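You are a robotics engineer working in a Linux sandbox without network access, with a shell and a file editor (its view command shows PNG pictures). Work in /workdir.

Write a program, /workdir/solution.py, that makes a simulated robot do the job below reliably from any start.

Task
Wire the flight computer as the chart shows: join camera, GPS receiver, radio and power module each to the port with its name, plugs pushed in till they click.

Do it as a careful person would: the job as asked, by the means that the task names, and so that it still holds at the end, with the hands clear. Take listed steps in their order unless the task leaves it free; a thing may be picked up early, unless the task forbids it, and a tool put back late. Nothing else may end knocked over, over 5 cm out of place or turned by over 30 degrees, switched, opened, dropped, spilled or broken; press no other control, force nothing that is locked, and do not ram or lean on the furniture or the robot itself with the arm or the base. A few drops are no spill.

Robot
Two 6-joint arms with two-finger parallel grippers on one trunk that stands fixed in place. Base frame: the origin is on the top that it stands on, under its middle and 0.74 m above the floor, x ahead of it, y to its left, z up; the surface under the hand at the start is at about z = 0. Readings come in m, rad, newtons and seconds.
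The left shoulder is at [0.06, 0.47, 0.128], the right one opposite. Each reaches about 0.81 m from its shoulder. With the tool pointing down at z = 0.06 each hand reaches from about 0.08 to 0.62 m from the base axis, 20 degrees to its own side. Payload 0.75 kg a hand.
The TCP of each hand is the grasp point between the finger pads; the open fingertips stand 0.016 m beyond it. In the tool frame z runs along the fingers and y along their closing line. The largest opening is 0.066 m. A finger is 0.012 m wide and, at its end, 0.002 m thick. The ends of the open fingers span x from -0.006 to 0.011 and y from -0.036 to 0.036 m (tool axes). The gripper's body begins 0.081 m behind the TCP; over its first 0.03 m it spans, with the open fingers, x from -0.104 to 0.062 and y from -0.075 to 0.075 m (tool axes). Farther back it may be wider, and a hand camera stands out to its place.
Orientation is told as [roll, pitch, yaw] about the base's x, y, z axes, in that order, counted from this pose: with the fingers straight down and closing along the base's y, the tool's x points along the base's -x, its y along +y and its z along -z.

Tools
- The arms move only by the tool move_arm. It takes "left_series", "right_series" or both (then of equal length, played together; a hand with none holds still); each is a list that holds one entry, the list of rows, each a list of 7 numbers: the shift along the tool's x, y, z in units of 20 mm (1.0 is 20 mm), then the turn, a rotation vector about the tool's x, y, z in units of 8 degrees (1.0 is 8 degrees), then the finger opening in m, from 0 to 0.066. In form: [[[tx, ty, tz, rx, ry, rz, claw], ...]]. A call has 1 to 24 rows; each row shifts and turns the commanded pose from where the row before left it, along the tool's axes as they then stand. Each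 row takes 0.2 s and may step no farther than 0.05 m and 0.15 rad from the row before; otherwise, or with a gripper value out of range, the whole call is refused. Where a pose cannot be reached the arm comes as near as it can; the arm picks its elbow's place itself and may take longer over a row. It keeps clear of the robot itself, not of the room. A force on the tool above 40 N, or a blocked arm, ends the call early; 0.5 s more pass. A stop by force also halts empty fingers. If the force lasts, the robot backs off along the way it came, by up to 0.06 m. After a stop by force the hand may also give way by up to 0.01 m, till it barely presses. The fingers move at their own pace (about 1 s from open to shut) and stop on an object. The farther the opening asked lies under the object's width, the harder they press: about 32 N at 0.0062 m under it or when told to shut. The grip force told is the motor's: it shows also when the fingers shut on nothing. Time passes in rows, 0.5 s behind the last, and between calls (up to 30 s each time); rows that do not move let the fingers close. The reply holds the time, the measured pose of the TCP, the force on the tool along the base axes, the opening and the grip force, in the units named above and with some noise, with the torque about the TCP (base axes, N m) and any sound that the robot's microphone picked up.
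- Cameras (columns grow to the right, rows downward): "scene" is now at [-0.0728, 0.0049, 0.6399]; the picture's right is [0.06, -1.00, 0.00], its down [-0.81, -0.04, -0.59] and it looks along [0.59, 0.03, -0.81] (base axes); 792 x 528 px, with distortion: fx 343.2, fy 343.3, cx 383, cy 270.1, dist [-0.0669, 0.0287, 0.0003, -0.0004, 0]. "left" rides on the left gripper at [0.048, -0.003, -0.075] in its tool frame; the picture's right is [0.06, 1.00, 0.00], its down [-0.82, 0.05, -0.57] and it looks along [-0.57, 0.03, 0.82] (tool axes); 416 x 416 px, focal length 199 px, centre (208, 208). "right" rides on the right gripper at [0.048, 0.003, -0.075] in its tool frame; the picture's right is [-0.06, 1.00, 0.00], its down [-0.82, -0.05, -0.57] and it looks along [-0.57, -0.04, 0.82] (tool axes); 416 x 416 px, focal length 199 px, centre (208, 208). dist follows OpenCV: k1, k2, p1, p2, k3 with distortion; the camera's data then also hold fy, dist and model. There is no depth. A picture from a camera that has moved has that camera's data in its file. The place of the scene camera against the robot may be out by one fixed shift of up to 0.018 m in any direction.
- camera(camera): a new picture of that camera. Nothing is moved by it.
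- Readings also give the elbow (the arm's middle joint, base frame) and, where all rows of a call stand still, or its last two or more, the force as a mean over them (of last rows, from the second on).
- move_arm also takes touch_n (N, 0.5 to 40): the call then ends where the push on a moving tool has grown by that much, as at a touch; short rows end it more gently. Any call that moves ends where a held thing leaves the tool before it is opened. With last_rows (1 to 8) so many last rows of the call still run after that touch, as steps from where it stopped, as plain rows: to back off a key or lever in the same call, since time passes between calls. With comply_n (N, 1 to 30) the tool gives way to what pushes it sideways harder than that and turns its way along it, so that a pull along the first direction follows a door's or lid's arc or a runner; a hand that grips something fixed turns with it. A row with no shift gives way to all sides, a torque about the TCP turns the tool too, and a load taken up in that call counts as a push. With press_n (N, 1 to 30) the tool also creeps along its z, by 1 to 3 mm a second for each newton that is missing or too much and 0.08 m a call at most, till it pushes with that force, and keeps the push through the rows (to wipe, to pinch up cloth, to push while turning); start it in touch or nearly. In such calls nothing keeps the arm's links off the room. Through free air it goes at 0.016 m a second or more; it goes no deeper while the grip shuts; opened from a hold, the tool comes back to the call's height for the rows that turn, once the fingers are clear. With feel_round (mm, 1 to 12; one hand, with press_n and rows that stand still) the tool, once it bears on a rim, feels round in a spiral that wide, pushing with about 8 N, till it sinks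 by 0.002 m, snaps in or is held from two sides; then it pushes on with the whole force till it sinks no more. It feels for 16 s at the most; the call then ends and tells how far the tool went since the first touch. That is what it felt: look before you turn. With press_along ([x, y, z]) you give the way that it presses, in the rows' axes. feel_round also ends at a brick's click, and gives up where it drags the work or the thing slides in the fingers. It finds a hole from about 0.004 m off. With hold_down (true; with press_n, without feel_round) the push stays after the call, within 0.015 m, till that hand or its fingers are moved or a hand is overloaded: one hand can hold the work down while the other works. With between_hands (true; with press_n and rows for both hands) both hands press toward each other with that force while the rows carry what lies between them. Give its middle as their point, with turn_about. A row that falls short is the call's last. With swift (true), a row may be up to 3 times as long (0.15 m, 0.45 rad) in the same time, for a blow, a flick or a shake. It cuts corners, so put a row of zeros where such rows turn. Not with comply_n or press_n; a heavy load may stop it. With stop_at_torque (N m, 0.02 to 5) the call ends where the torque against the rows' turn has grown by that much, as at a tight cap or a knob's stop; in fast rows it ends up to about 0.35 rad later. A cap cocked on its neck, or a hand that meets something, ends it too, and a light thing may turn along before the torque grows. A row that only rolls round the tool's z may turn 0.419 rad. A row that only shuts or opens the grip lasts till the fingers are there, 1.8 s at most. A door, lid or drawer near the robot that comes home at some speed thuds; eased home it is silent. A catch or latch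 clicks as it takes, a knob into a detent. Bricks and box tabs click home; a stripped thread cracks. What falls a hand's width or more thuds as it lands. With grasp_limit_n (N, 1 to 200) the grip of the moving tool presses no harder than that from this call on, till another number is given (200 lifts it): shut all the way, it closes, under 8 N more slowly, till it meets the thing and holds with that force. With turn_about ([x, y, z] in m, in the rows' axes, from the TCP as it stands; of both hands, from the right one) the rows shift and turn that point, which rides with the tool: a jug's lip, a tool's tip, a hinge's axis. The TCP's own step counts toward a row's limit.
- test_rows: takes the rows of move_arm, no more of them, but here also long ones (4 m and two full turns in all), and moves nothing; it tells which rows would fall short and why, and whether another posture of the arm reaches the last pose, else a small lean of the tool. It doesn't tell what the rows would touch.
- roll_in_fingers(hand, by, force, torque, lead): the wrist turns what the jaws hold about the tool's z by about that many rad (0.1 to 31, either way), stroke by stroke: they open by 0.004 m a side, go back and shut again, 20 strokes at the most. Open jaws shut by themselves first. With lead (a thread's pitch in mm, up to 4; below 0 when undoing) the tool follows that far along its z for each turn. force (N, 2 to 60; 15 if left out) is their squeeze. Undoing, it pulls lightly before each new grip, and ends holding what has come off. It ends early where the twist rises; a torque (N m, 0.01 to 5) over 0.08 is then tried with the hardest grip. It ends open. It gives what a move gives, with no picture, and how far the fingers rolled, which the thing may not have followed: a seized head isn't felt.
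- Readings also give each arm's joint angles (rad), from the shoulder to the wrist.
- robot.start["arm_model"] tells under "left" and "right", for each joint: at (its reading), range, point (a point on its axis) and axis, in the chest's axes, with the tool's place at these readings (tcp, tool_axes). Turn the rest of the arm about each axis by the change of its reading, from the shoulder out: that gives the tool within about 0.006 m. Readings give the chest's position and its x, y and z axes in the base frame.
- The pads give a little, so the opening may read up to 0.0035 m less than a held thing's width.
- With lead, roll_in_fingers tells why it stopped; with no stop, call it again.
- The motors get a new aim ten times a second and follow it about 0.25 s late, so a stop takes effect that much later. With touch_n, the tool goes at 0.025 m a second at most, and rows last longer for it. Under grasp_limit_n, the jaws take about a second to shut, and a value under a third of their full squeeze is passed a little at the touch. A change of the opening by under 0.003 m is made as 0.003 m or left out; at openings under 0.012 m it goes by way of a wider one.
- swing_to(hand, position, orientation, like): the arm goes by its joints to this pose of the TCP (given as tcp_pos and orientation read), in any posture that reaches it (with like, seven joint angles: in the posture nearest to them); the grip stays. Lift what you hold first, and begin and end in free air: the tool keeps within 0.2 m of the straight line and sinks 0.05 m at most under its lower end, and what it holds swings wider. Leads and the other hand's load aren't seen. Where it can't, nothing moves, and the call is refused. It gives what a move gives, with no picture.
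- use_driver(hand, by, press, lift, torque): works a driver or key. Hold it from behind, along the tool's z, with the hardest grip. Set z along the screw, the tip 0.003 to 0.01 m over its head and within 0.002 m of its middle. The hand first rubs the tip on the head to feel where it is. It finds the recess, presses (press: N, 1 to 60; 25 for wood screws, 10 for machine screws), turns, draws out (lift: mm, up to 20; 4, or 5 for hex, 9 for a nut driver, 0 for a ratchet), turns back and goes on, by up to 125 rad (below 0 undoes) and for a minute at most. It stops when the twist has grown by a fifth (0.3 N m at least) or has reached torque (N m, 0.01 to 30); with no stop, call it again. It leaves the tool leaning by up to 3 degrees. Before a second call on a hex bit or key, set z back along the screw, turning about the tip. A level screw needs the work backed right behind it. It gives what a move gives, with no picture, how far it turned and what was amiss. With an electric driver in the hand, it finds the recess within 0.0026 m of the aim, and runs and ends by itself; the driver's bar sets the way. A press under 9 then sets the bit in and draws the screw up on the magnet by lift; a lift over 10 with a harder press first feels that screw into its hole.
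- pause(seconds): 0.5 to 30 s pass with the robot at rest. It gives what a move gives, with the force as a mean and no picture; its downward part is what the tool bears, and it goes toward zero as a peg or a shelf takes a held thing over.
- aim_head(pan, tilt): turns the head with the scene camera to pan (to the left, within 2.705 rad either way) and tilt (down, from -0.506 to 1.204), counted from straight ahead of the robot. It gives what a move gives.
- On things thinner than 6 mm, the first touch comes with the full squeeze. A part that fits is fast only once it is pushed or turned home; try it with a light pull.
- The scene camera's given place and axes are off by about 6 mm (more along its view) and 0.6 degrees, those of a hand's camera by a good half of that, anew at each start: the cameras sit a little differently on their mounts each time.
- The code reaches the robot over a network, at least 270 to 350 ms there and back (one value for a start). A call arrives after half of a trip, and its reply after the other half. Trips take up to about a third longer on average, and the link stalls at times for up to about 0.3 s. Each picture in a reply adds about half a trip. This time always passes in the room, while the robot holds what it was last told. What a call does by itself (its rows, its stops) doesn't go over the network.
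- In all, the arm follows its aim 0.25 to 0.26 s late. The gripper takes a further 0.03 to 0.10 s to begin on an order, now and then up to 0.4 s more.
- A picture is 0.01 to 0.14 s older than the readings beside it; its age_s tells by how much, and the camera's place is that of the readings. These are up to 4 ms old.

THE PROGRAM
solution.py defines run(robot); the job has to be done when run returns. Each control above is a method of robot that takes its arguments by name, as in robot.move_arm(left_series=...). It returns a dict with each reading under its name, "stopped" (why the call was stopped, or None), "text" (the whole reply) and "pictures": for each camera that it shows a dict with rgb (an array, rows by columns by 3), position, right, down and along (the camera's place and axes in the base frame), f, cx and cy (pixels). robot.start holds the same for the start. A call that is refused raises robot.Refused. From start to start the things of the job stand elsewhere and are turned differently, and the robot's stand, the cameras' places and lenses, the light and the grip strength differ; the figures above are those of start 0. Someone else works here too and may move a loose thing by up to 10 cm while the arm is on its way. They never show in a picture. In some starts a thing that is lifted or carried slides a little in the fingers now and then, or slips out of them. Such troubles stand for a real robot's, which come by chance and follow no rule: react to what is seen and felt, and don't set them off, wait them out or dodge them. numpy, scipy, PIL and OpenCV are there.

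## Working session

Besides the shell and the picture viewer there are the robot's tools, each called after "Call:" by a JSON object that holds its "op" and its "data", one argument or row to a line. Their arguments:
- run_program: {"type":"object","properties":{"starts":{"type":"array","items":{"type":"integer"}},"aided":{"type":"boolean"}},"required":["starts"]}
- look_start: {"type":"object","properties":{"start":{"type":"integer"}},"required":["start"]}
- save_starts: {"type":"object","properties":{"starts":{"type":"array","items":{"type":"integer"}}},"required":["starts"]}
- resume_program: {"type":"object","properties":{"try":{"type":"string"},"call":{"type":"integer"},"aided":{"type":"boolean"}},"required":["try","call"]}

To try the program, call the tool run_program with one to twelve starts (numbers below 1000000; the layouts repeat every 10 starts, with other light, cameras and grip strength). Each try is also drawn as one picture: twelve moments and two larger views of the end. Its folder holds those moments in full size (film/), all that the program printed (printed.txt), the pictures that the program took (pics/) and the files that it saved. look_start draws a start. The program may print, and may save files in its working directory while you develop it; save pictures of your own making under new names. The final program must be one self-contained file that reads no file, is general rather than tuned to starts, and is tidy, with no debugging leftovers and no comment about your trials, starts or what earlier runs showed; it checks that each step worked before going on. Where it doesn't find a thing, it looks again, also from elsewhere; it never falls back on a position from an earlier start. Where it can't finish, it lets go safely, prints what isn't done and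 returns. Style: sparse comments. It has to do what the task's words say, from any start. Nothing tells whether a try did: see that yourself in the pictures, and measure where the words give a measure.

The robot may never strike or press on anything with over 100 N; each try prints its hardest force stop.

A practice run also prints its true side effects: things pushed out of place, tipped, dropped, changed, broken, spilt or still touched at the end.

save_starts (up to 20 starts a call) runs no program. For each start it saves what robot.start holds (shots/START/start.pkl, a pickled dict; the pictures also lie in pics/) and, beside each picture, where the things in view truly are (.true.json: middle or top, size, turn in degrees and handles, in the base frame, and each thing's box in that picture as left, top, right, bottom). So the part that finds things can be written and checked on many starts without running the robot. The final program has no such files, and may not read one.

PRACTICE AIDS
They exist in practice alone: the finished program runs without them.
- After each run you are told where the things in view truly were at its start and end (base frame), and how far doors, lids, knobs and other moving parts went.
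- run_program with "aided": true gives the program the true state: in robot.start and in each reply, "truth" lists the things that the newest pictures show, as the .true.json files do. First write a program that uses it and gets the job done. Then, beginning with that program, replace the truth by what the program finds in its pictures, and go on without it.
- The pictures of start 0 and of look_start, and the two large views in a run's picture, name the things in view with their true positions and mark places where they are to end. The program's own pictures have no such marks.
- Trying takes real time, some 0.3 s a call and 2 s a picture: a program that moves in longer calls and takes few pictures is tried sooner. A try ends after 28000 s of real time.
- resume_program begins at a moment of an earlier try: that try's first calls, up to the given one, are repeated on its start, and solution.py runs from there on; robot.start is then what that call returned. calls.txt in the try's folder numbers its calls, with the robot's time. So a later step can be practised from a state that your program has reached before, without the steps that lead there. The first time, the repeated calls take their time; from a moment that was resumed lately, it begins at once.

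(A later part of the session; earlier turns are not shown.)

```bash
cd /workdir && ls . src dev && cat build.sh && wc -l src/*.py && cat src/a_vision.py
```

```text
.:
__pycache__
build.sh
dev
pics
runs
shots
solution.py
src
start0
tr.sh
v

dev:
b_arm_old.py
ba.pkl
ba.py
blk.py
calib_finger.py
calib_rig.py
cordv.py
dbg1.py
det.py
e1.py
e2.py
e3.py
e4.py
fine.py
head.py
jq.py
kin.py
lp.py
planv.py
plot.py
plugv.py
portv.py
pushes.py
rel.py
sheet.py
show.py
src_021
sum.py
t1.py
t2.py
t3.py
tops.py
util.py

src:
a_vision.py
b_arm.py
c_job.py
z_dev.py
cd /workdir; cat src/a_vision.py src/b_arm.py src/c_job.py $1 src/z_dev.py > solution.py; python3 -m py_compile solution.py
  468 src/a_vision.py
  457 src/b_arm.py
  343 src/c_job.py
   43 src/z_dev.py
 1311 total
"""Wires the flight computer: four leads, eight plugs, guided by the head and hand cameras."""
from collections import namedtuple
from functools import cache
from itertools import product

import cv2
import numpy as np
from scipy import ndimage
from scipy.optimize import least_squares
from scipy.spatial.transform import Rotation

Port = namedtuple('Port', 'device name colour offset light')
Plug = namedtuple('Plug', 'colour place yaw score')

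# The chart. An offset runs along the screwed-down row, leftward from the computer's middle.
LINKS = [
    (Port('camera', 'CAMERA', 'black', .285, True), Port('computer', 'CAMERA', 'black', .0225, False)),
    (Port('GPS receiver', 'GPS', 'white', .175, False), Port('computer', 'GPS', 'white', .0675, False)),
    (Port('radio', 'RADIO', 'white', -.175, True), Port('computer', 'RADIO', 'white', -.0675, False)),
    (Port('power module', 'POWER', 'red', -.285, True), Port('computer', 'POWER', 'red', -.0225, False)),
]
PORT_HEIGHT = .030
# Label width, height over the socket, side shift and stretch; half width and half height of the socket.
FACES = {
    'CAMERA': (.03825, .0207, -.0002, 1.003, .0074, .0026),
    'GPS': (.0275, .0206, -.0002, 1.004, .0064, .0026),
    'POWER': (.0379, .0208, -.0001, 1.033, .0030, .0030),
    'RADIO': (.0382, .0210, -.0001, 1.056, .0064, .0026),
}
# Half width and half height of the body and of the nose, and the nose's length.
PLUGS = {
    'black': (.0105, .006, .007, .0023, .009),
    'white': (.009, .0055, .006, .0023, .009),
    'red': (.006, .006, .00275, .00275, .010),
}
BODY, RELIEF, CORD = .032, .010, .385
# Corners of a finger's outline in tool axes, y counted outward from its pad.
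FINGER = np.array([[-.01965, .00547, -.04], [.00025, -.0001, .0143], [.0103, .00015, .01525], [.01873, .0219, -.03]])
X, Y, Z = np.eye(3)


class Trouble(Exception):
    """A step did not work out."""


def turn(vector):
    return Rotation.from_rotvec(vector).as_matrix()


def turn_between(a, b):
    return Rotation.from_matrix(b @ a.T).as_rotvec()


def wrap(angle):
    return (angle + np.pi) % (2 * np.pi) - np.pi


def heading(yaw):
    return np.array([np.cos(yaw), np.sin(yaw), 0.])


def tail_of(plug):
    return plug.place - heading(plug.yaw) * (BODY / 2 + RELIEF)


def ramp(value, low, high):
    return np.clip((value - low) / (high - low), 0, 1)


def read(image, px):
    return ndimage.map_coordinates(image, [px[..., 1], px[..., 0]], order=1, mode='nearest')


class Picture:
    def __init__(self, data):
        self.rgb = np.float32(data['rgb'])
        self.place = np.array(data['position'], float)
        self.axes = Rotation.from_matrix(np.array([data['right'], data['down'], data['along']])).as_matrix()
        self.focal = np.array([data['f'], data.get('fy', data['f'])])
        self.centre = np.array([data['cx'], data['cy']])
        self.dist = data.get('dist')
        self.hidden = np.zeros(self.rgb.shape[:2], bool)

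    def project(self, points):
        c = (points - self.place) @ self.axes.T
        q = c[..., :2] / np.maximum(c[..., 2:], 1e-3)
        if self.dist is not None:
            k1, k2, p1, p2, k3 = self.dist[:5]
            r = (q * q).sum(-1, keepdims=True)
            q = q * (1 + r * (k1 + r * (k2 + r * k3)) + 2 * (q @ [p2, p1])[..., None]) + r * [p2, p1]
        return q * self.focal + self.centre

    def rays(self, px):
        return np.c_[(px - self.centre) / self.focal, np.ones(len(px))] @ self.axes

    def drop(self, point, z):
        """Where the line of sight through a point meets the level z."""
        return self.place + (point - self.place) * (z - self.place[2]) / (point[2] - self.place[2])

    def cover(self, polygons, margin):
        mask = np.zeros(self.rgb.shape[:2], np.uint8)
        for polygon in polygons:
            cv2.fillPoly(mask, [np.int32(np.round(np.clip(polygon, -4000, 4000)))], 1)
        return cv2.dilate(mask, np.ones((2 * margin + 1,) * 2)) > 0


class Plan:
    """A picture laid flat on a level, with maps of how white, black or red it is against the mat."""

    def __init__(self, pic, low, high, z, cell):
        self.low, self.cell, self.z = np.array(low[:2], float), cell, z
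        self.x, self.y = np.meshgrid(np.arange(low[0], high[0], cell), np.arange(low[1], high[1], cell))
        px = np.float32(pic.project(np.dstack([self.x, self.y, np.full_like(self.x, z)])))
        self.rgb = cv2.remap(pic.rgb, px, None, cv2.INTER_LINEAR) + 1
        self.seen = cv2.remap(np.uint8(~pic.hidden), px, None, cv2.INTER_NEAREST) > 0
        red, green, blue = np.moveaxis(self.rgb, 2, 0)
        self.mat = self.seen & (green > 1.25 * red) & (blue > 1.15 * red) & (blue < 1.35 * green) & (green > 35)
        usual = np.median(self.rgb[self.mat], 0) if self.mat.any() else np.ones(3)
        self.mat &= green > .45 * usual[1]
        weight = np.float32(self.mat & (green > .7 * usual[1]))[..., None]
        size = (int(.09 / cell) | 1,) * 2
        ground = (cv2.blur(self.rgb * weight, size) + .01 * usual) / (cv2.blur(weight, size)[..., None] + .01)
        red, green, _ = np.moveaxis(self.rgb / ground, 2, 0)
        warmth = red / green
        maps = {
            'white': ramp(red, 1.15, 1.6) * ramp(green, .8, 1.0) * ramp(warmth, 2.6, 2.1),
            'black': ramp(green, .85, .55) * ramp(warmth, 3.2, 2.3) * (.4 + .6 * ramp(warmth, 1.05, 1.3)),
            'red': ramp(warmth, 1.7, 3.2) * ramp(green, .95, .7),
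        }
        self.maps = {colour: np.float32(m * self.seen) for colour, m in maps.items()}
        disc = cv2.getStructuringElement(cv2.MORPH_ELLIPSE, (int(.011 / cell) | 1,) * 2)
        self.cords = {colour: cv2.morphologyEx(m, cv2.MORPH_TOPHAT, disc) for colour, m in self.maps.items()}

    def at(self, image, points):
        return read(image, (np.asarray(points)[..., :2] - self.low) / self.cell)

    def bulk(self):
        """All that is not mat and too big to be a lead."""
        wide = ndimage.distance_transform_edt(~self.mat) * self.cell > .026
        return ndimage.distance_transform_edt(~wide) * self.cell < .038

    def crowding(self, plug):
        """The share of the fingers' places beside a plug that something lies on."""
        sides = np.outer((1, -1), PLUGS[plug.colour][0] + np.array([.006, .008, .01])).ravel()
        spots = np.array(list(product(np.linspace(-.008, .012, 6), sides, [0])))
        return self.at(np.max(list(self.maps.values()), 0), plug.place + spots @ turn(Z * plug.yaw).T).mean()

    def tail_cord(self, plug):
        """How plainly a cord leaves a plug's tail."""
        run = np.arange(1, 24) * .002
        yaws = plug.yaw + np.pi + np.array([lean + bend * run for lean in (-.2, 0, .2) for bend in range(-30, 31, 5)])
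        lines = tail_of(plug)[:2] + np.cumsum(np.dstack([np.cos(yaws), np.sin(yaws)]), 1) * .002
        return ramp(self.at(self.cords[plug.colour], lines), .05, .35).mean(1).max()

    def plugs(self, colour, allowed, least, slant=(0, 0)):
        """Plugs of one colour, best first. The slant is how far the view smears a plug's top sideways."""
        half, shade = PLUGS[colour][0], self.maps[colour]
        crossing = np.max([self.maps[other] for other in ('white', 'red') if other != colour], 0)
        gaps = cv2.morphologyEx(shade, cv2.MORPH_CLOSE, np.ones((int(.011 / self.cell) | 1,) * 2))
        body = np.maximum(shade, np.minimum(gaps, 2 * cv2.dilate(crossing, np.ones((3, 3)))))
        solid = cv2.blur(body, (int(.008 / self.cell) | 1,) * 2) * allowed
        solid[::2, ::2] = solid[1::2, 1::2] = 0
        cells = np.argwhere(solid > max(.5, np.sort(solid, None)[-3000]))
        if not len(cells):
            return []
        n = int(.04 / self.cell)
        shade, body, mat = (np.pad(image, n) for image in (shade, body, self.mat | ~self.seen))
        x, y = np.meshgrid(*[np.arange(-n, n + 1) * self.cell] * 2)

        def mean(image, zone):
            spots = np.argwhere(zone)
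            spots = spots[::len(spots) // 40 + 1]
            return image[cells[:, :1] + spots[:, 0], cells[:, 1:] + spots[:, 1]].mean(1)

        yaws, scores = np.arange(60) * np.pi / 30, []
        for yaw in yaws:
            c, s = np.cos(yaw), np.sin(yaw)
            u, v = x * c + y * s, y * c - x * s
            du, dv = slant[0] * c + slant[1] * s, slant[1] * c - slant[0] * s
            out = np.min([np.maximum(abs(u - k * du) - BODY / 2, abs(v - k * dv) - half) for k in (-1, 0, 1)], 0)
            quarters = [mean(body, (out < -.0005) & (a * u > 0) & (b * v > .001)) for a, b in product((-1, 1), repeat=2)]
            rim = mean(shade, (out > .0015) & (out < .006) & ((abs(v) > .007) | (u > 0) & (colour != 'white')))
            tail = mean(shade, (u < -.02) & (u > -.04) & (abs(v) < .0025))
            around = mean(mat, (out > .008) & (out < .02))
            fill = (np.min(quarters, 0) + np.mean(quarters, 0)) / 2
            scores.append(fill - .8 * rim + .15 * tail - 2 * np.maximum(.35 - around, 0))
        best, yaws = np.max(scores, 0), wrap(yaws[np.argmax(scores, 0)])
        places = np.c_[self.low + cells[:, ::-1] * self.cell, np.full(len(cells), self.z)]
        found = []
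        while best.max() > least and len(found) < 6:
            i = best.argmax()
            ways = [Plug(colour, places[i], wrap(yaws[i] + flip), best[i]) for flip in (0, np.pi)]
            found.append(max(ways, key=lambda plug: self.tail_cord(plug) + .15 * np.cos(plug.yaw)))
            u, v, _ = ((places - places[i]) @ turn(Z * yaws[i])).T
            best[(abs(u) < .032) & (abs(v) < half + .006)] = 0
        return found


def find_row(pic):
    """The middle of the foot of the computer's front, and its turn."""
    plan = Plan(pic, (.15, -.45), (.65, .45), 0, .0015)
    red, green, blue = np.moveaxis(plan.rgb, 2, 0)
    orange = (green < .8 * red) & (green > .42 * red) & (blue < .75 * green) & (red > 70)
    orange = cv2.morphologyEx(np.uint8(orange), cv2.MORPH_OPEN, np.ones((3, 3)))
    labels, count = ndimage.label(cv2.morphologyEx(orange, cv2.MORPH_CLOSE, np.ones((7, 7))))
    for label in np.argsort(-np.bincount(labels.ravel())[1:])[:min(count, 4)] + 1:
        blob = labels == label
        rows = np.flatnonzero(blob.any(1))
        front, side = plan.x[0, blob[rows].argmax(1)], plan.y[rows, 0]
        near = abs(front - np.median(front)) < .015
        for limit in (.006, .003, .003):
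            if near.sum() < 40:
                break
            slope, level = np.polyfit(side[near], front[near], 1)
            near = abs(front - level - slope * side) < limit
        else:
            strip = plan.y[blob & (plan.x - level - slope * plan.y < .012)]
            if abs(np.ptp(strip) - .2) < .025:
                middle = (strip.min() + strip.max()) / 2
                return np.array([level + slope * middle, middle, 0]), -np.arctan(slope)
    return None


def trace_cord(plan, ridge, start, ends):
    """For each end (place, yaw of the plug), how badly a cord of the right length leads there from the start."""
    step = .006
    bends = np.array([0, .1, -.1, .25, -.25, .5, -.5])
    place, yaw, cost = start[0][None, :2], np.array([start[1] + np.pi]), np.zeros(1)
    best = np.full(len(ends), 50.)
    for k in range(1, int((CORD + .05) / step)):
        yaw = (yaw[:, None] + bends).ravel()
        cost = (cost[:, None] + 2 * bends ** 2).ravel()
        way = np.c_[np.cos(yaw), np.sin(yaw)] * step
        place = np.repeat(place, len(bends), 0) + way
        cost += 1 - (plan.at(ridge, place) + plan.at(ridge, place - way / 2)) / 2
        order = np.argsort(cost)
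        bins = np.round(place[order] / .002) @ [1e6, 1e3] + np.round(wrap(yaw[order]) / .15)
        keep = order[np.sort(np.unique(bins, return_index=True)[1])[:2500]]
        place, yaw, cost = place[keep], yaw[keep], cost[keep]
        left = CORD - k * step
        for i, (end, end_yaw) in enumerate(ends):
            miss = (np.linalg.norm(place - end[:2], axis=1) / .006) ** 2 + 4 * wrap(yaw - end_yaw) ** 2
            best[i] = min(best[i], (cost + miss).min() + max(abs(left) - .015, 0) * 200)
    return best


def arc(x, y, rx, ry, first, last):
    t = np.radians(np.linspace(first, last, 16))
    return list(zip(x + rx * np.cos(t), y + ry * np.sin(t)))


def bowl(x, radius, low):
    return [(284, 1295)] + arc(x, (1295 + low) / 2, radius, (1295 - low) / 2, 90, -90) + [(284, low)]


# Bold sans capitals as advance and strokes, 1409 units high.
STEM = [(284, -200), (284, 1600)]
FONT = {
    'A': (1479, [[(130, -200), (739, 1440), (1346, -200)], [(430, 470), (1050, 470)]]),
    'C': (1479, [arc(790, 705, 558, 608, 36, 326)]),
    'D': (1479, [STEM, bowl(680, 565, 114)]),
    'E': (1366, [STEM, [(284, 114), (1170, 114)], [(284, 713), (1070, 713)], [(284, 1295), (1130, 1295)]]),
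    'G': (1593, [arc(805, 705, 572, 608, 36, 315) + [(1335, 280), (1335, 630), (950, 630)]]),
    'I': (569, [STEM]),
    'M': (1706, [[(268, -200), (268, 1440), (370, 1440), (853, 60), (1336, 1440), (1438, 1440), (1438, -200)]]),
    'O': (1593, [arc(795, 705, 562, 608, 0, 360)]),
    'P': (1366, [STEM, bowl(780, 368, 610)]),
    'R': (1479, [STEM, bowl(830, 365, 650), [(900, 600), (1390, -200)]]),
    'S': (1366, [arc(690, 1025, 425, 290, 15, 250) + arc(680, 400, 460, 305, 72, -168)]),
    'W': (1933, [[(100, 1600), (540, 40), (966, 1370), (1392, 40), (1833, 1600)]]),
}


class Face:
    """A drawing of a port with its name, to be matched to pictures. A port's x axis points into the socket."""
    CELL = .0002
    LOW, HIGH = np.array([-.026, -.008]), np.array([.026, .030])

    def __init__(self, port):
        width, lift, side, stretch, half_width, half_height = FACES[port.name]
        total = sum(FONT[c][0] for c in port.name) / 10
        text, x = np.zeros((142, int(total)), np.uint8), 0
        for advance, strokes in map(FONT.get, port.name):
            for stroke in strokes:
                line = np.int32([((x + a) * 1.6, (1414 - b) * 1.6) for a, b in stroke])
                cv2.polylines(text, [line], False, 255, 26, cv2.LINE_AA, 4)
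            x += advance
        u, v = np.meshgrid(*[np.arange(a, b + 1e-6, self.CELL) for a, b in zip(self.LOW, self.HIGH)])
        where = np.dstack([((u - side) / width + .5) * total, 70.9 - (v - lift) * total / width / stretch])
        text = cv2.remap(cv2.GaussianBlur(text, (0, 0), 2), np.float32(where), None, cv2.INTER_LINEAR) / 255
        box = np.maximum(abs(u) - half_width, abs(v) - half_height)
        out = np.hypot(u, v) - half_width if port.colour == 'red' else box
        hole, plate = (ramp(out - rim, self.CELL / 2, -self.CELL / 2) for rim in (0, .001))
        self.layers = np.float32([text, hole, plate - hole])
        self.shades = (1, -.25, .5) if port.light else (-1, -.9, .1)
        self.near = np.float32(cv2.dilate(np.float32(self.layers.sum(0) > .3), np.ones((21, 21))))

    @staticmethod
    def points(place, axes, u, v):
        return place - np.multiply.outer(u, axes[:, 1]) + np.multiply.outer(v, axes[:, 2])

    def cells(self, pic, rays, place, axes):
        eye, way = (pic.place - place) @ axes, rays @ axes
        hit = eye - way * (eye[0] / way[:, :1])
        return (hit[:, 1:] * (-1, 1) - self.LOW) / self.CELL

    def search(self, pic, place, axes, reach, hidden):
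        """The best match within reach of a place: its correlation, place and axes."""
        grey, free = pic.rgb @ np.float32([.3, .55, .15]), np.float32(~hidden)
        drawing = cv2.GaussianBlur(np.tensordot(np.float32(self.shades), self.layers, 1), (0, 0), 3)[::3, ::3]
        window, cell = self.near[::3, ::3].copy(), 3 * self.CELL
        n = int(reach / cell)
        u, v = np.meshgrid(*[a + cell * np.arange(-n, size + n) for a, size in zip(self.LOW, drawing.shape[::-1])])
        sight = (place - pic.place) / np.linalg.norm(place - pic.place)
        best = (-1, place, axes)
        for depth, spin in product(np.linspace(-reach, reach, 2 * int(reach / .008) + 3), (-.05, 0, .05)):
            middle, spun = place + depth * sight, turn(sight * spin) @ axes
            px = np.float32(pic.project(self.points(middle, spun, u, v)))
            mask = cv2.remap(free, px, None, cv2.INTER_NEAREST)
            image = cv2.remap(grey, px, None, cv2.INTER_LINEAR)
            image = (image - image.mean()) * mask
            count, si, sd, sii, sdd, sid = (cv2.matchTemplate(a, b * window, cv2.TM_CCORR) for a, b in (
                (mask, 1), (image, 1), (mask, drawing), (image * image, 1), (mask, drawing ** 2), (image, drawing)))
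            count = np.maximum(count, 1)
            spread = np.maximum(sii - si * si / count, 4 * count) * np.maximum(sdd - sd * sd / count, .01)
            match = (sid - si * sd / count) / np.sqrt(spread) * np.minimum(count / window.sum() / .45, 1)
            i, j = np.unravel_index(match.argmax(), match.shape)
            if match[i, j] > best[0]:
                best = (match[i, j], self.points(middle, spun, (j - n) * cell, (i - n) * cell), spun)
        return best

    def fit(self, pic, place, axes, prior, hidden):
        """Refines a pose against a prior (place, axes, their spreads): the share explained, place and axes."""
        grey = pic.rgb @ np.float32([.3, .55, .15])
        stiff = np.repeat(1 / np.square(prior[2:]), 3)
        for blur in (1.6, 1.1, .9):
            corners = np.array(list(product(*zip(self.LOW, self.HIGH)))).T
            box = np.clip(pic.project(self.points(place, axes, *corners)), 0, len(grey) - 1).astype(int)
            px = np.mgrid[box[:, 0].min():box[:, 0].max() + 1, box[:, 1].min():box[:, 1].max() + 1].reshape(2, -1).T
            px = px[(read(self.near, self.cells(pic, pic.rays(px), place, axes)) > .5) & ~hidden[px[:, 1], px[:, 0]]]
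            if len(px) < 150:
                return 0, place, axes
            rays, seen = pic.rays(px), cv2.GaussianBlur(grey, (0, 0), np.sqrt(blur ** 2 - .55))[px[:, 1], px[:, 0]]
            steps = pic.project(self.points(place, axes, np.array([0, 1, 1]) * self.CELL, np.array([60, 60, 61]) * self.CELL))
            across, upward = blur / np.linalg.norm(np.diff(steps, axis=0), axis=1)
            soft = np.array([cv2.GaussianBlur(layer, (0, 0), across, sigmaY=upward) for layer in self.layers])
            weight = np.ones(len(px))
            for _ in range(4):
                cells = self.cells(pic, rays, place, axes)
                u, v = (cells * self.CELL + self.LOW).T * 50
                basis = np.array([read(layer, cells) for layer in soft] + [v > .55, v <= .55, u, u * u, v]).T
                shade = np.linalg.solve(basis.T * weight @ basis + 1e-3 * np.eye(8), basis.T * weight @ seen)
                rest = seen - basis @ shade
                noise = max(1.5 * np.median(abs(rest)), .06 * abs(shade[0]), 1.5)
                weight = 1 / (1 + (rest / (2.5 * noise)) ** 2)
                slope = np.array([read(g, cells) for g in np.gradient(np.tensordot(shade[:3], soft, 1))[::-1]]).T
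                moves = [self.cells(pic, rays, place + e[:3], turn(e[3:]) @ axes) - cells for e in np.eye(6) * 1e-5]
                jacobian = np.c_[(np.array(moves) * slope).sum(2).T / 1e-5, basis]
                weighted = jacobian.T * weight / (3 * noise) ** 2
                back = np.r_[stiff * np.r_[prior[0] - place, turn_between(axes, prior[1])], np.zeros(8)]
                change = np.linalg.solve(weighted @ jacobian + np.diag(np.r_[stiff, [1e-6] * 8]), weighted @ rest + back)
                place, axes = place + change[:3], turn(change[3:6]) @ axes
        plain = seen - basis[:, 3:] @ np.linalg.lstsq(basis[:, 3:], seen, rcond=None)[0]
        return 1 - (weight @ rest ** 2) / (weight @ plain ** 2 + 1e-9), place, axes


def tone(pic, colour):
    """A grey picture in which things of this colour are brighter than the mat."""
    mix = {'black': (.2, -.8, -.2), 'white': (.7, .2, .1), 'red': (.6, -.45, -.15), 'finger': (-.35, -.35, -.3)}
    return cv2.GaussianBlur(pic.rgb @ np.float32(mix[colour]), (0, 0), .7)


def fit_outline(pic, grey, outline, place, axes, prior, reaches):
    """Moves a body till its outline lies on edges of the picture: the share that does, place and axes.

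    The prior holds a place, axes and the spreads of shifts and turns along those axes."""
    frame = np.kron(np.eye(2), prior[1])
    stiff = frame / np.square(np.r_[prior[2], prior[3]]) @ frame.T
    for reach in reaches:
        points, normals = outline(place, axes)
        if len(points) < 12:
            return 0, place, axes
        px = pic.project(place + points @ axes.T)
        along = np.arange(-reach - 1, reach + 1.01, .25)
        profile = read(grey, px[:, None] + along[:, None] * normals[:, None])
        fall, along = profile[:, :-4] - profile[:, 4:], along[2:-2]
        i, j = np.arange(len(px)), (fall * (1 - .3 * (along / reach) ** 2))[:, 2:-2].argmax(1) + 2
        before, peak, after = fall[i, j - 2], fall[i, j], fall[i, j + 2]
        off = along[j] + .25 * np.clip((before - after) / np.minimum(before - 2 * peak + after, -1e-3), -2, 2)
        sure = ramp(peak, 2, 12)
        moves = [pic.project(place + e[:3] + points @ (turn(e[3:]) @ axes).T) - px for e in np.eye(6) * 1e-5]
        jacobian = (np.array(moves) * normals).sum(2).T / 1e-5
        back, change = np.r_[prior[0] - place, turn_between(axes, prior[1])], np.zeros(6)
        for _ in range(5):
            weighted = jacobian.T * sure / (1 + ((off - jacobian @ change) / (reach / 3)) ** 2)
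            change = np.linalg.solve(weighted @ jacobian + stiff, weighted @ off + stiff @ back)
        place, axes = place + change[:3], turn(change[3:]) @ axes
    return np.mean(sure * (abs(off - jacobian @ change) < 1)), place, axes


def finger_corners(width):
    return [(FINGER + Y * width / 2) * (1, side, 1) for side in (1, -1)]


def finger_outline(pic, width):
    def outline(place, axes):
        points, normals = [], []
        for corners in finger_corners(width):
            px = pic.project(place + corners @ axes.T)
            for i, share in enumerate((np.linspace(.1, .97, 30), np.linspace(.2, .8, 10), np.linspace(.05, .7, 24))):
                normal = (px[i + 1] - px[i])[::-1] * (1, -1)
                normal *= np.sign(normal @ (px[i] - px.mean(0))) / np.linalg.norm(normal)
                points += list(corners[i] + np.outer(share, corners[i + 1] - corners[i]))
                normals += [normal] * len(share)
        return np.array(points), np.array(normals)
    return outline


def finger_shapes(pic, width):
    """Polygons of all that the fingers and their carriers may hide."""
    shapes = []
    for corners in finger_corners(width):
        a, b, c, d = pic.project(pic.tool[0] + corners @ pic.tool[1].T)
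        shapes.append(np.array([b + 3 * (a - b), b, c, c + 4 * (d - c), c + 4 * (d - c) + 3 * (a - b)]))
    return shapes


def plug_parts(colour):
    """Surface points of body, relief, nose and cord. The origin is the middle of the body's front."""
    half_width, half_height, nose_width, nose_height, nose = PLUGS[colour]
    k = np.arange(300) + .5
    ball = np.c_[np.sqrt(1 - (1 - k / 150) ** 2)[:, None] * np.c_[np.cos(2.4 * k), np.sin(2.4 * k)], 1 - k / 150]
    ring = np.array([(0, np.cos(a), np.sin(a)) for a in np.arange(24) * np.pi / 12])
    edge = .002
    body = np.sign(ball) * (BODY / 2 - edge, half_width - edge, half_height - edge) + edge * ball - X * BODY / 2
    section = ring if colour == 'red' else np.array(list(product([0], (-1, 1), (-1, 1))))
    section = section * (0, nose_width, nose_height)
    return [body, np.r_[ring * .0042 - X * BODY, ring * .003 - X * (BODY + RELIEF)], np.r_[section, section + X * nose],
            np.r_[ring * .0023 - X * (BODY + RELIEF), ring * .0035 - X * (BODY + RELIEF + .008)]]


def plug_shapes(pic, colour, place, axes):
    return [cv2.convexHull(np.float32(pic.project(place + part @ axes.T)))[:, 0] for part in plug_parts(colour)]


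def plug_outline(pic, colour, hidden):
    parts = plug_parts(colour)

    def outline(place, axes):
        shapes = plug_shapes(pic, colour, place, axes)
        nose_behind = (pic.place - place) @ axes[:, 0] < 0 and colour != 'white'
        points, normals = [], []
        for part, others in ((parts[0], [1, 3] + [2] * (not nose_behind)), (parts[1], [0, 3])):
            px = np.float32(pic.project(place + part @ axes.T))
            a = cv2.convexHull(px, returnPoints=False)[:, 0]
            b = np.roll(a, -1)
            length = np.linalg.norm(px[b] - px[a], axis=1)
            run = np.r_[0, np.cumsum(length)]
            for s in np.arange(0, min(run[-1], 900), 1.5):
                i = np.searchsorted(run, s, 'right') - 1
                share = (s - run[i]) / length[i]
                x, y = map(float, px[a[i]] + share * (px[b[i]] - px[a[i]]))
                if (3 < min(x, y) and max(x, y) < len(hidden) - 4 and not hidden[round(y), round(x)]
                        and all(cv2.pointPolygonTest(shapes[o], (x, y), True) < -1.5 for o in others)):
                    points.append(part[a[i]] + share * (part[b[i]] - part[a[i]]))
                    normals.append((px[b[i]] - px[a[i]])[::-1] * (1, -1) / length[i])
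        return np.array(points), np.array(normals)
    return outline
```

```bash
cd /workdir && cat src/b_arm.py
```

```text
OPEN = .066
TILT = .35
GRIP_SETBACK = .0145
TRAVEL = .085
CARRY = .075


def hand_axes(yaw, tilt):
    """Tool axes with the fingers pointing down and leaning toward the heading."""
    return turn(Z * yaw) @ turn(-Y * tilt) @ np.diag([-1., 1, -1])


def hand_yaw(axes):
    return np.arctan2(-axes[0, 1], axes[1, 1])


def finger_depth(axes):
    return -(FINGER @ axes.T)[:, 2].min()


def level(point, z):
    return np.array([point[0], point[1], z])


class Arm:
    """Motion of one arm. `aim` is the pose last commanded, `place` and `axes` the one read."""
    JOINTS = [0, 1, 3, 4, 5, 6]
    STIFFNESS = np.array([70, 190, 260, 58, 96, 9.5])
    STICTION = np.array([2.5, 12, 3.5, 2, 2, 1]) / 1000

    def __init__(self, robot, side):
        self.robot, self.side = robot, side
        model, chest = robot.start['arm_model'][side], np.array(robot.start['chest position'])
        self.rest, self.limits, self.pivots, self.hinges = (
            np.array(model[key], float)[self.JOINTS] for key in ('at', 'range', 'point', 'axis'))
        self.pivots += chest
        self.hinges /= np.linalg.norm(self.hinges, axis=1)[:, None]
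        self.rest_pose = np.array(model['tcp']) + chest, Rotation.from_matrix(np.array(model['tool_axes']).T).as_matrix()
        self.sense = np.sign(self.hinges[0, 2])
        self.take(robot.start)
        self.aim, self.opening, self.lead, self.heard = (self.place, self.axes), OPEN, np.zeros(6), ''

    def take(self, reply):
        self.place = np.array(reply[self.side + '_tcp_pos'])
        self.axes = Rotation.from_euler('xyz', reply[self.side + '_orientation']).as_matrix() @ hand_axes(0, 0)
        self.joints = np.array(reply[self.side + '_joint angles'])[self.JOINTS]
        self.width, self.force = reply[self.side + '_width'], np.array(reply[self.side + '_wrist_force'])

    def forward(self, joints, point=np.zeros(3)):
        """Tool place and axes, and the Jacobian of a point given in tool axes."""
        spin, shift, pivots, hinges = np.eye(3), np.zeros(3), [], []
        for hinge, pivot, angle in zip(self.hinges, self.pivots, joints - self.rest):
            pivots.append(spin @ pivot + shift)
            hinges.append(spin @ hinge)
            spin = spin @ turn(hinge * angle)
            shift = pivots[-1] - spin @ pivot
        place, axes = spin @ self.rest_pose[0] + shift, spin @ self.rest_pose[1]
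        return place, axes, np.c_[np.cross(hinges, place + axes @ point - np.array(pivots)), hinges].T

    def inverse(self, place, axes, joints=None):
        if joints is None:
            wrist = place - .2 * axes[:, 2] - self.pivots[1]
            swing = np.arctan2(wrist[1], wrist[0])
            joints = np.array([self.sense * swing, .3, 1.3, 0, 1.5, self.sense * wrap(swing - hand_yaw(axes))])
        for _ in range(40):
            at, at_axes, jacobian = self.forward(joints)
            miss = np.r_[place - at, turn_between(at_axes, axes)]
            if abs(miss).max() < 1e-6:
                return np.r_[joints[:5], wrap(joints[5])]
            change = np.linalg.solve(jacobian.T @ jacobian + 1e-7 * np.eye(6), jacobian.T @ miss)
            joints = joints + change * min(1, .4 / abs(change).max())
        return None

    def room(self, place, axes):
        """How far the tightest joint is from its end at a pose; negative if it is out of reach."""
        joints = self.inverse(place, axes)
        if joints is None:
            return -1
        return min((joints - self.limits[:, 0]).min(), (self.limits[:, 1] - joints).min(), (joints[2] - .3) / 2)

    def play(self, poses, **options):
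        """Runs through poses, one row each. Returns why it was stopped, if it was."""
        for first in range(0, len(poses), 24):
            rows, (place, axes) = [], self.aim
            for to, to_axes in poses[first:first + 24]:
                row = np.r_[(to - place) @ axes / .02, turn_between(axes, to_axes) @ axes / np.radians(8), self.opening]
                rows.append(row.tolist())
                place, axes = to, to_axes
            try:
                reply = self.robot.move_arm(**{self.side + '_series': [rows]}, **options)
            except self.robot.Refused as refusal:
                raise Trouble(f'a move was refused: {refusal}') from None
            self.take(reply)
            self.heard += ' '.join(line for line in reply['text'].splitlines() if line.startswith('heard'))
            self.aim = (self.place, self.axes) if reply['stopped'] else (place, axes)
            if reply['stopped']:
                return reply['stopped']
        return None

    def aimed_joints(self):
        joints = self.inverse(*self.aim, self.joints)
        if joints is None:
            raise Trouble(f'the {self.side} arm is out of its reach')
        return joints

    def go(self, place, axes, step=.035, **options):
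        """A straight move that turns the way the wrist allows."""
        if np.linalg.norm(self.aim[0] - self.place) > .03 and np.linalg.norm(self.force) < 8:
            self.aim = self.place, self.axes
        start, start_axes = self.aim
        spin, goal = wrap(hand_yaw(axes) - hand_yaw(start_axes)), self.inverse(place, axes)
        if goal is not None:
            change = goal - self.joints
            spin += 2 * np.pi * np.round((self.sense * (change[0] - change[5]) - spin) / (2 * np.pi))
        lean = turn_between(start_axes, turn(-Z * spin) @ axes)
        count = int(max(np.linalg.norm(place - start) / step, (abs(spin) + np.linalg.norm(lean)) / .14)) + 1
        stopped = self.play([(start + (place - start) * t, turn(Z * spin * t) @ turn(lean * t) @ start_axes)
                             for t in np.arange(1, count + 1) / count], **options)
        if stopped:
            raise Trouble(f'the {self.side} arm was stopped: {stopped}')
        if np.linalg.norm(self.place - place) > .04:
            raise Trouble(f'the {self.side} arm fell short')
        self.lead = np.clip((self.aimed_joints() - self.joints) / self.STICTION, -1, 1)

    def go_joints(self, joints):
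        start = self.aimed_joints()
        count = int(abs(joints - start).sum() / .07) + 1
        poses = [self.forward(start + (joints - start) * k / count)[:2] for k in range(1, count + 1)]
        return self.play(poses)

    def grip(self, opening):
        self.opening = opening
        self.play([self.aim])

    def nudge(self, point, goal, axes, weights, gain=.7):
        """One step of a point of the tool toward a goal. Each joint's aim is led by its stiction;
        the shoulder, which sticks the most, is left alone while the others can do its part."""
        miss = np.r_[goal - self.place - self.axes @ point, turn_between(self.axes, axes)]
        weights = np.r_[weights, .04, .04, .04]
        jacobian = self.forward(self.joints, point)[2]
        used = np.arange(6) != (1 if abs(np.linalg.lstsq(jacobian, miss, rcond=None)[0][1]) < .014 else -1)
        jacobian = jacobian * weights[:, None] * used
        change = np.linalg.solve(jacobian.T @ jacobian + 1e-4 * np.eye(6), jacobian.T @ (miss * weights))
        lead = np.where(abs(change) * np.linalg.norm(jacobian, axis=0) > .00012, np.sign(change), self.lead) * used
        stopped = self.go_joints(self.aimed_joints() + gain * change + (lead - self.lead) * self.STICTION)
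        self.lead = lead
        if stopped:
            raise Trouble(f'the {self.side} arm was stopped: {stopped}')

    def settle(self, point, goal, axes, tolerance, weights=(1, 1, 1), steps=10):
        for _ in range(steps):
            miss = np.linalg.norm((goal - self.place - self.axes @ point) * weights)
            if miss < tolerance and np.linalg.norm(turn_between(self.axes, axes)) < .02 + 10 * tolerance:
                return True
            self.nudge(point, goal, axes, weights)
        return False

    def feel(self, point, start, way, axes):
        """Creeps along a line till the hand no longer follows. Returns the joints' aim that just touches."""
        force, depths, aims = self.force @ way, [], []
        for _ in range(14):
            depths.append((self.place + self.axes @ point - start) @ way)
            aims.append(self.aimed_joints())
            gained = depths[-1] - np.array(depths[::-1] + [-1] * 3)
            note('feel', depths[-1] * 1000, force - self.force @ way)
            if gained[3] < .0008 or gained[1] < .0005 and force - self.force @ way > 9:
                return aims[-np.argmax(gained > .0008)]
            self.nudge(point, start + way * (depths[-1] + .0016), axes, .5 + .5 * abs(way), 1)
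        raise Trouble(f'the {self.side} hand felt nothing where it should')


class Hand(Arm):
    """An arm with its camera. Ports and plugs are kept as this arm's own readings place them."""

    def __init__(self, robot, side):
        super().__init__(robot, side)
        pic = Picture(robot.start['pictures'][side])
        self.told_mount = self.mount = (pic.place - self.place) @ self.axes, pic.axes @ self.axes
        self.outward = 1 if side == 'left' else -1
        self.sites, self.facings, self.table = {}, {}, 0.
        self.colour = self.held = self.trim = None

    def look(self):
        pic = Picture(self.robot.camera(camera=self.side)['pictures'][self.side])
        axes = pic.axes.T @ self.told_mount[1]
        pic.tool = pic.place - axes @ self.told_mount[0], axes
        pic.place, pic.axes = pic.tool[0] + axes @ self.mount[0], self.mount[1] @ axes.T
        pic.hidden = pic.cover(finger_shapes(pic, self.width), 2)
        return pic

    def calibrate(self):
        """Finds from the fingers' outline how the camera really sits."""
        best = 0, self.mount
        for side, z in (.30, .13), (.36, .15), (.24, .15):
            self.go(np.array([.22, self.outward * side, z]), hand_axes(0, -.3))
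            pic = self.look()
            share, place, axes = fit_outline(pic, tone(pic, 'finger'), finger_outline(pic, self.width), *pic.tool,
                                             (*pic.tool, [.005] * 3, [.005] * 3), (26, 18, 12, 7, 4, 2, 2))
            note('mount', self.side, share, (place - pic.tool[0]) @ axes * 1000)
            if share > best[0]:
                best = share, ((pic.place - place) @ axes, pic.axes @ axes)
            if share > .8:
                break
        self.mount = best[1]

    def rise(self):
        if self.place[2] < TRAVEL - .02:
            self.go(level(self.aim[0], TRAVEL + .005), self.aim[1], .02)

    def park(self):
        self.rise()
        self.go(np.array([.22, self.outward * .42, .2]), hand_axes(0, 0), .045)

    def locate(self, port, place, axes):
        """Finds a port by its name near a place."""
        face = Face(port)
        self.opening = OPEN
        for back, side, reach in (.075, 0, .035), (.11, .02, .05), (.09, -.02, .05):
            self.go(level(place + axes @ (-back, side, 0), TRAVEL), axes @ hand_axes(0, TILT))
            pic = self.look()
            match, *found = face.search(pic, place, axes, reach, pic.hidden)
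            share, *found = face.fit(pic, *found, (place, axes, .02, .05), pic.hidden)
            note('locate', self.side, port[:2], match, share, (found[0] - place) * 1000, np.degrees(turn_between(axes, found[1])))
            if match > .6 and share > .75:
                self.sites[port], self.table = tuple(found), found[0][2] - PORT_HEIGHT
                self.facings[port] = found[1]
                return
        raise Trouble(f'the {port.name} port of the {port.device} was not found')

    def spot(self, plug, reach):
        """Looks for a plug on the mat near where it is expected."""
        pic = self.look()
        half_height = PLUGS[plug.colour][1]
        place = level(plug.place, self.table + half_height)
        plan = Plan(pic, place - .085, place + .085, place[2], .001)
        slant = pic.drop(place, self.table) - place
        near = np.hypot(plan.x - place[0], plan.y - place[1]) < reach
        found = [p for p in plan.plugs(plug.colour, near, .4, slant) if abs(wrap(2 * (p.yaw - plug.yaw))) < 1]
        if not found:
            raise Trouble(f'the {plug.colour} plug is not where it was')
        best = max(found, key=lambda p: p.score - 10 * np.linalg.norm(p.place - place))
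        axes = turn(Z * (plug.yaw + wrap(2 * (best.yaw - plug.yaw)) / 2))
        front = best.place + axes[:, 0] * BODY / 2
        share, fitted, fitted_axes = fit_outline(pic, tone(pic, plug.colour), plug_outline(pic, plug.colour, pic.hidden),
                                                 front, axes, (front, axes, [.003] * 3, [.03, .03, .06]), (5, 3, 2, 2))
        note('spot', best.score, (best.place - place) * 1000, np.degrees(wrap(best.yaw - plug.yaw)), share, (fitted - front) * 1000, np.degrees(turn_between(axes, fitted_axes)))
        if share > .5:
            front, axes = fitted, fitted_axes
        middle = front - axes[:, 0] * BODY / 2
        self.table = middle[2] - half_height
        return Plug(plug.colour, middle, np.arctan2(axes[1, 0], axes[0, 0]), best.score)

    def holds(self):
        return self.colour is not None and self.width > .007

    def clicked(self):
        return self.heard.rfind('snap') > self.heard.rfind('pop')

    def pick(self, plug, spin, tilt):
        """Takes a plug by its sides, the hand turned by spin against the plug."""
        def grasp(height):
            axes = hand_axes(plug.yaw + spin, tilt)
            place = plug.place + heading(plug.yaw) * (BODY / 2 - GRIP_SETBACK)
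            return level(place, self.table + finger_depth(axes) + height), axes

        self.opening = 2 * PLUGS[plug.colour][0] + .018
        self.go(*grasp(.065))
        plug = self.spot(plug, .03)
        self.go(*grasp(.02), .015)
        self.settle(np.zeros(3), *grasp(.022), .002, (1, 1, .3), 4)
        plug = self.spot(plug, .012)
        place, axes = grasp(.005)
        self.opening -= .006
        self.go(self.aim[0] + place - self.place, self.aim[1], .008)
        self.settle(np.zeros(3), place, axes, .0012, (1, 1, .2), 4)
        touching = self.feel(np.zeros(3), place, -Z, axes)
        note('touch', (self.place - grasp(0)[0]) * 1000, LAST())
        self.table += self.place[2] - grasp(0)[0][2]
        self.go_joints(touching)
        self.settle(np.zeros(3), *grasp(.0018), .001, (.5, .7, 1), 8)
        height = self.place[2] - grasp(0)[0][2]
        note('lifted', (self.place - grasp(0)[0]) * 1000, LAST())
        self.colour = plug.colour
        self.grip(0)
        front = plug.place + heading(plug.yaw) * BODY / 2
        ahead = (front - self.place) @ heading(hand_yaw(self.axes))
        offset = heading(hand_yaw(self.axes)) * ahead + Z * (PLUGS[plug.colour][1] - finger_depth(self.axes) - height)
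        self.held = offset @ self.axes * (1, 0, 1), hand_axes(0, tilt).T @ turn(Z * spin)
        self.trim = np.zeros(3)
        note('grip', self.width, self.held[0] * 1000)
        if not -.0035 < self.width - 2 * PLUGS[plug.colour][0] < .001:
            raise Trouble(f'the {plug.colour} plug was not gripped by its sides')

    def carry(self, place, axes, step=.025):
        self.go(place, axes, step)
        if not self.holds():
            raise Trouble(f'the {self.colour} plug slipped out')

    def let_go(self):
        if self.colour:
            self.grip(2 * PLUGS[self.colour][0] + .014)
        self.colour = self.held = None

    def put_down(self, ahead, place, yaw):
        """Draws the held plug back from the row and lays it on the mat, its middle at a place."""
        if self.place[2] > self.table + .03:
            self.carry(self.aim[0] - ahead * .025, self.aim[1], .008)
        self.rise()
        axes = turn(Z * yaw) @ self.held[1].T
        middle = axes @ (self.held[0] - self.held[1][:, 0] * BODY / 2)
        low = max(PLUGS[self.colour][1] - middle[2], finger_depth(axes)) + self.table
        self.carry(level(place - middle, CARRY), axes)
        self.carry(level(place - middle, low + .02), axes, .015)
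        self.go_joints(self.feel(np.zeros(3), level(self.place, low), -Z, self.axes))
        self.let_go()

    def held_pose(self, pic):
        return pic.tool[0] + pic.tool[1] @ self.held[0], pic.tool[1] @ self.held[1]

    def measure_held(self, pic, thorough):
        """Finds how the plug sits between the fingers."""
        square = turn(-Y * np.arctan2(self.held[1][2, 0], self.held[1][0, 0])) @ np.diag([1, -1, -1] if self.held[1][1, 1] < 0 else [1, 1, 1])
        place, axes = pic.tool[0] + pic.tool[1] @ (self.held[0] * (1, 0, 1)), pic.tool[1] @ square
        grey, outline = tone(pic, self.colour), plug_outline(pic, self.colour, pic.hidden)

        def fit(ahead, up, pitch):
            start = place + axes @ (ahead, 0, up), axes @ turn(Y * pitch)
            prior = (place, axes) if abs(ahead) < .004 and not pitch else start
            return fit_outline(pic, grey, outline, *start, (*prior, [.003, .0004, .002], [.01, .06, .01]), (5, 3, 2, 1.5))

        fits = []
        for starts in ([(0, 0, 0)], product((0, -.003, .003), (-.002, .002), [0]),
                       product((0, -.004, .004, -.008, .008), (0, -.003, .003), (0, -.2, .2))):
            fits += [fit(*start) for start in starts]
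            share, found, found_axes = max(fits, key=lambda found: found[0])
            if share > .75 and (len(fits) > 1 or not thorough):
                break
        note('held', share, len(fits), (found - place) @ axes * 1000, np.degrees(turn_between(axes, found_axes) @ axes))
        if share < .5:
            raise Trouble(f'the {self.colour} plug cannot be made out in the fingers')
        self.held = (found - pic.tool[0]) @ pic.tool[1], pic.tool[1].T @ found_axes

    def tip(self):
        return self.held[0] + self.held[1][:, 0] * PLUGS[self.colour][4] + self.trim

    def facing(self, port, gap, up=0):
        """The nose's place and the tool's axes at a gap before a port."""
        place, axes = self.sites[port]
        return place + axes @ (-gap, 0, up), axes @ self.held[1].T

    def offset(self, port):
        """The nose's place in the port's axes."""
        place, axes = self.sites[port]
        return (self.place + self.axes @ self.tip() - place) @ axes

    def watch(self, port, reach=0):
        """Updates the held plug and the port from a picture; tells whether the port was seen."""
        pic, face, (place, axes) = self.look(), Face(port), self.sites[port]
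        self.measure_held(pic, reach > 0)
        hidden = pic.hidden | pic.cover(plug_shapes(pic, self.colour, *self.held_pose(pic)), 3)
        start = face.search(pic, place, axes, reach, hidden)[1] if reach else place
        share, *found = face.fit(pic, start, axes, (place, self.facings[port], reach or .002, .008), hidden)
        note('sight', share, (found[0] - place) * 1000, np.degrees(turn_between(axes, found[1])))
        if share > .6:
            self.sites[port] = tuple(found)
        note('at', self.offset(port) * 1000)
        return share > .6

    def approach(self, port, gap, up=0):
        goal, axes = self.facing(port, gap, up)
        self.carry(self.aim[0] + goal - axes @ self.tip() - self.place, axes @ self.axes.T @ self.aim[1], .008)

    def hover(self, port, gap, up, tolerance):
        self.settle(self.tip(), *self.facing(port, gap, up), tolerance, (.5, 1, 1), 6)

    def line_up(self, port):
        """Sights the port, then touches the face under it: that tells how deep the camera misjudges the gap."""
        for gap in .045, .035, .06:
            goal, axes = self.facing(port, gap, .004)
            self.carry(goal - axes @ self.tip(), axes, .012)
            if self.watch(port, .012):
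                break
        else:
            raise Trouble(f'the {port.name} port of the {port.device} cannot be seen')
        front = ((FINGER @ self.held[1])[:2, 0] - self.held[0] @ self.held[1][:, 0]).max()
        note('front', front * 1000, np.degrees(np.arcsin(self.held[1][2, 0])))
        if front > -.002 or not .08 < self.held[1][2, 0] < .62:
            raise Trouble(f'the {self.colour} plug has slid too far in the fingers')
        self.approach(port, .016, -.004)
        self.hover(port, .011, -.006, .0015)
        self.watch(port)
        self.hover(port, .006, -.006, .001)
        goal, axes = self.facing(port, .006, -.006)
        way = self.sites[port][1][:, 0]
        touching = self.feel(self.tip(), goal, way, axes)
        self.watch(port)
        ray = self.tip() - self.mount[0]
        self.trim = self.trim - ray * self.offset(port)[0] / (self.axes @ ray @ way)
        note('trim', self.trim * 1000, LAST())
        self.go_joints(touching)
        self.approach(port, .004, -.004)

    def bear(self, port, base, force, sway, rock, turns):
        """Pushes along a port's axis, circling and rocking a little, by leading each soft joint as far as that needs."""
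        axes, jacobian = self.sites[port][1], self.forward(self.joints, self.tip())[2]
        poses = []
        for c, s in [heading(k * np.pi / 4)[:2] for k in range(8 * turns)] + [(0, 0)]:
            lead = axes @ (force, sway * c, sway * s) @ jacobian[:3] / self.STIFFNESS
            rocking = np.linalg.solve(jacobian, np.r_[0, 0, 0, axes @ (0, .3 * rock * c, rock * s)])
            poses.append(self.forward(base + lead + rocking)[:2])
        return self.play(poses)

    def push(self, port):
        """Sets the nose into the socket's mouth and pushes it home. Returns the force that it came to."""
        self.hover(port, .004, 0, .001)
        self.watch(port)
        self.hover(port, .002, 0, .0006)
        self.nudge(self.tip(), *self.facing(port, -.0005), (1, 1, 1), 1)
        base, force = self.aimed_joints(), 5
        glide = np.linalg.inv(self.forward(self.joints, self.tip())[2])[:, :3] @ self.sites[port][1]
        stopped = self.bear(port, base, force, 4, 0, 2)
        self.watch(port)
        mouth = at = self.offset(port)
        note('push', force, at * 1000, LAST())
        while not (stopped or self.clicked()) and force < 29 and np.linalg.norm(self.force) < 31:
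            if at[0] < (.0006 if force < 11 else .002) or abs(at[2] - mouth[2]) > .0045:
                break
            # A plug can swivel between the pads, so the hand is led against any rise or fall.
            force += 3
            stopped = self.bear(port, base + glide @ (at - Z * 2.5 * (at[2] - mouth[2])), force, 1.5, .022, 1)
            at = self.offset(port)
            note('push', force, at * 1000, LAST())
        if not stopped:
            self.go_joints(base + glide @ at)
        return force

    def insert(self, port):
        place, axes = self.sites[port]
        back = max((self.place - place) @ axes[:, 0] + .06, 0)
        self.carry(level(self.aim[0] - axes[:, 0] * back, CARRY), self.aim[1], .02)
        goal, tool = self.facing(port, .045)
        self.carry(level(goal - tool @ self.tip(), CARRY), tool)
        for count in range(6):
            if count % 2 == 0:
                self.line_up(port)
            force = self.push(port)
            if self.clicked():
                self.watch(port)
                self.let_go()
                self.go(level(self.aim[0] - axes[:, 0] * .015, TRAVEL + .01), self.aim[1], .015)
                return
            if force > 11:
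                break
            self.approach(port, .008)
        raise Trouble(f'the {self.colour} plug did not click into the {port.name} port of the {port.device}')
```

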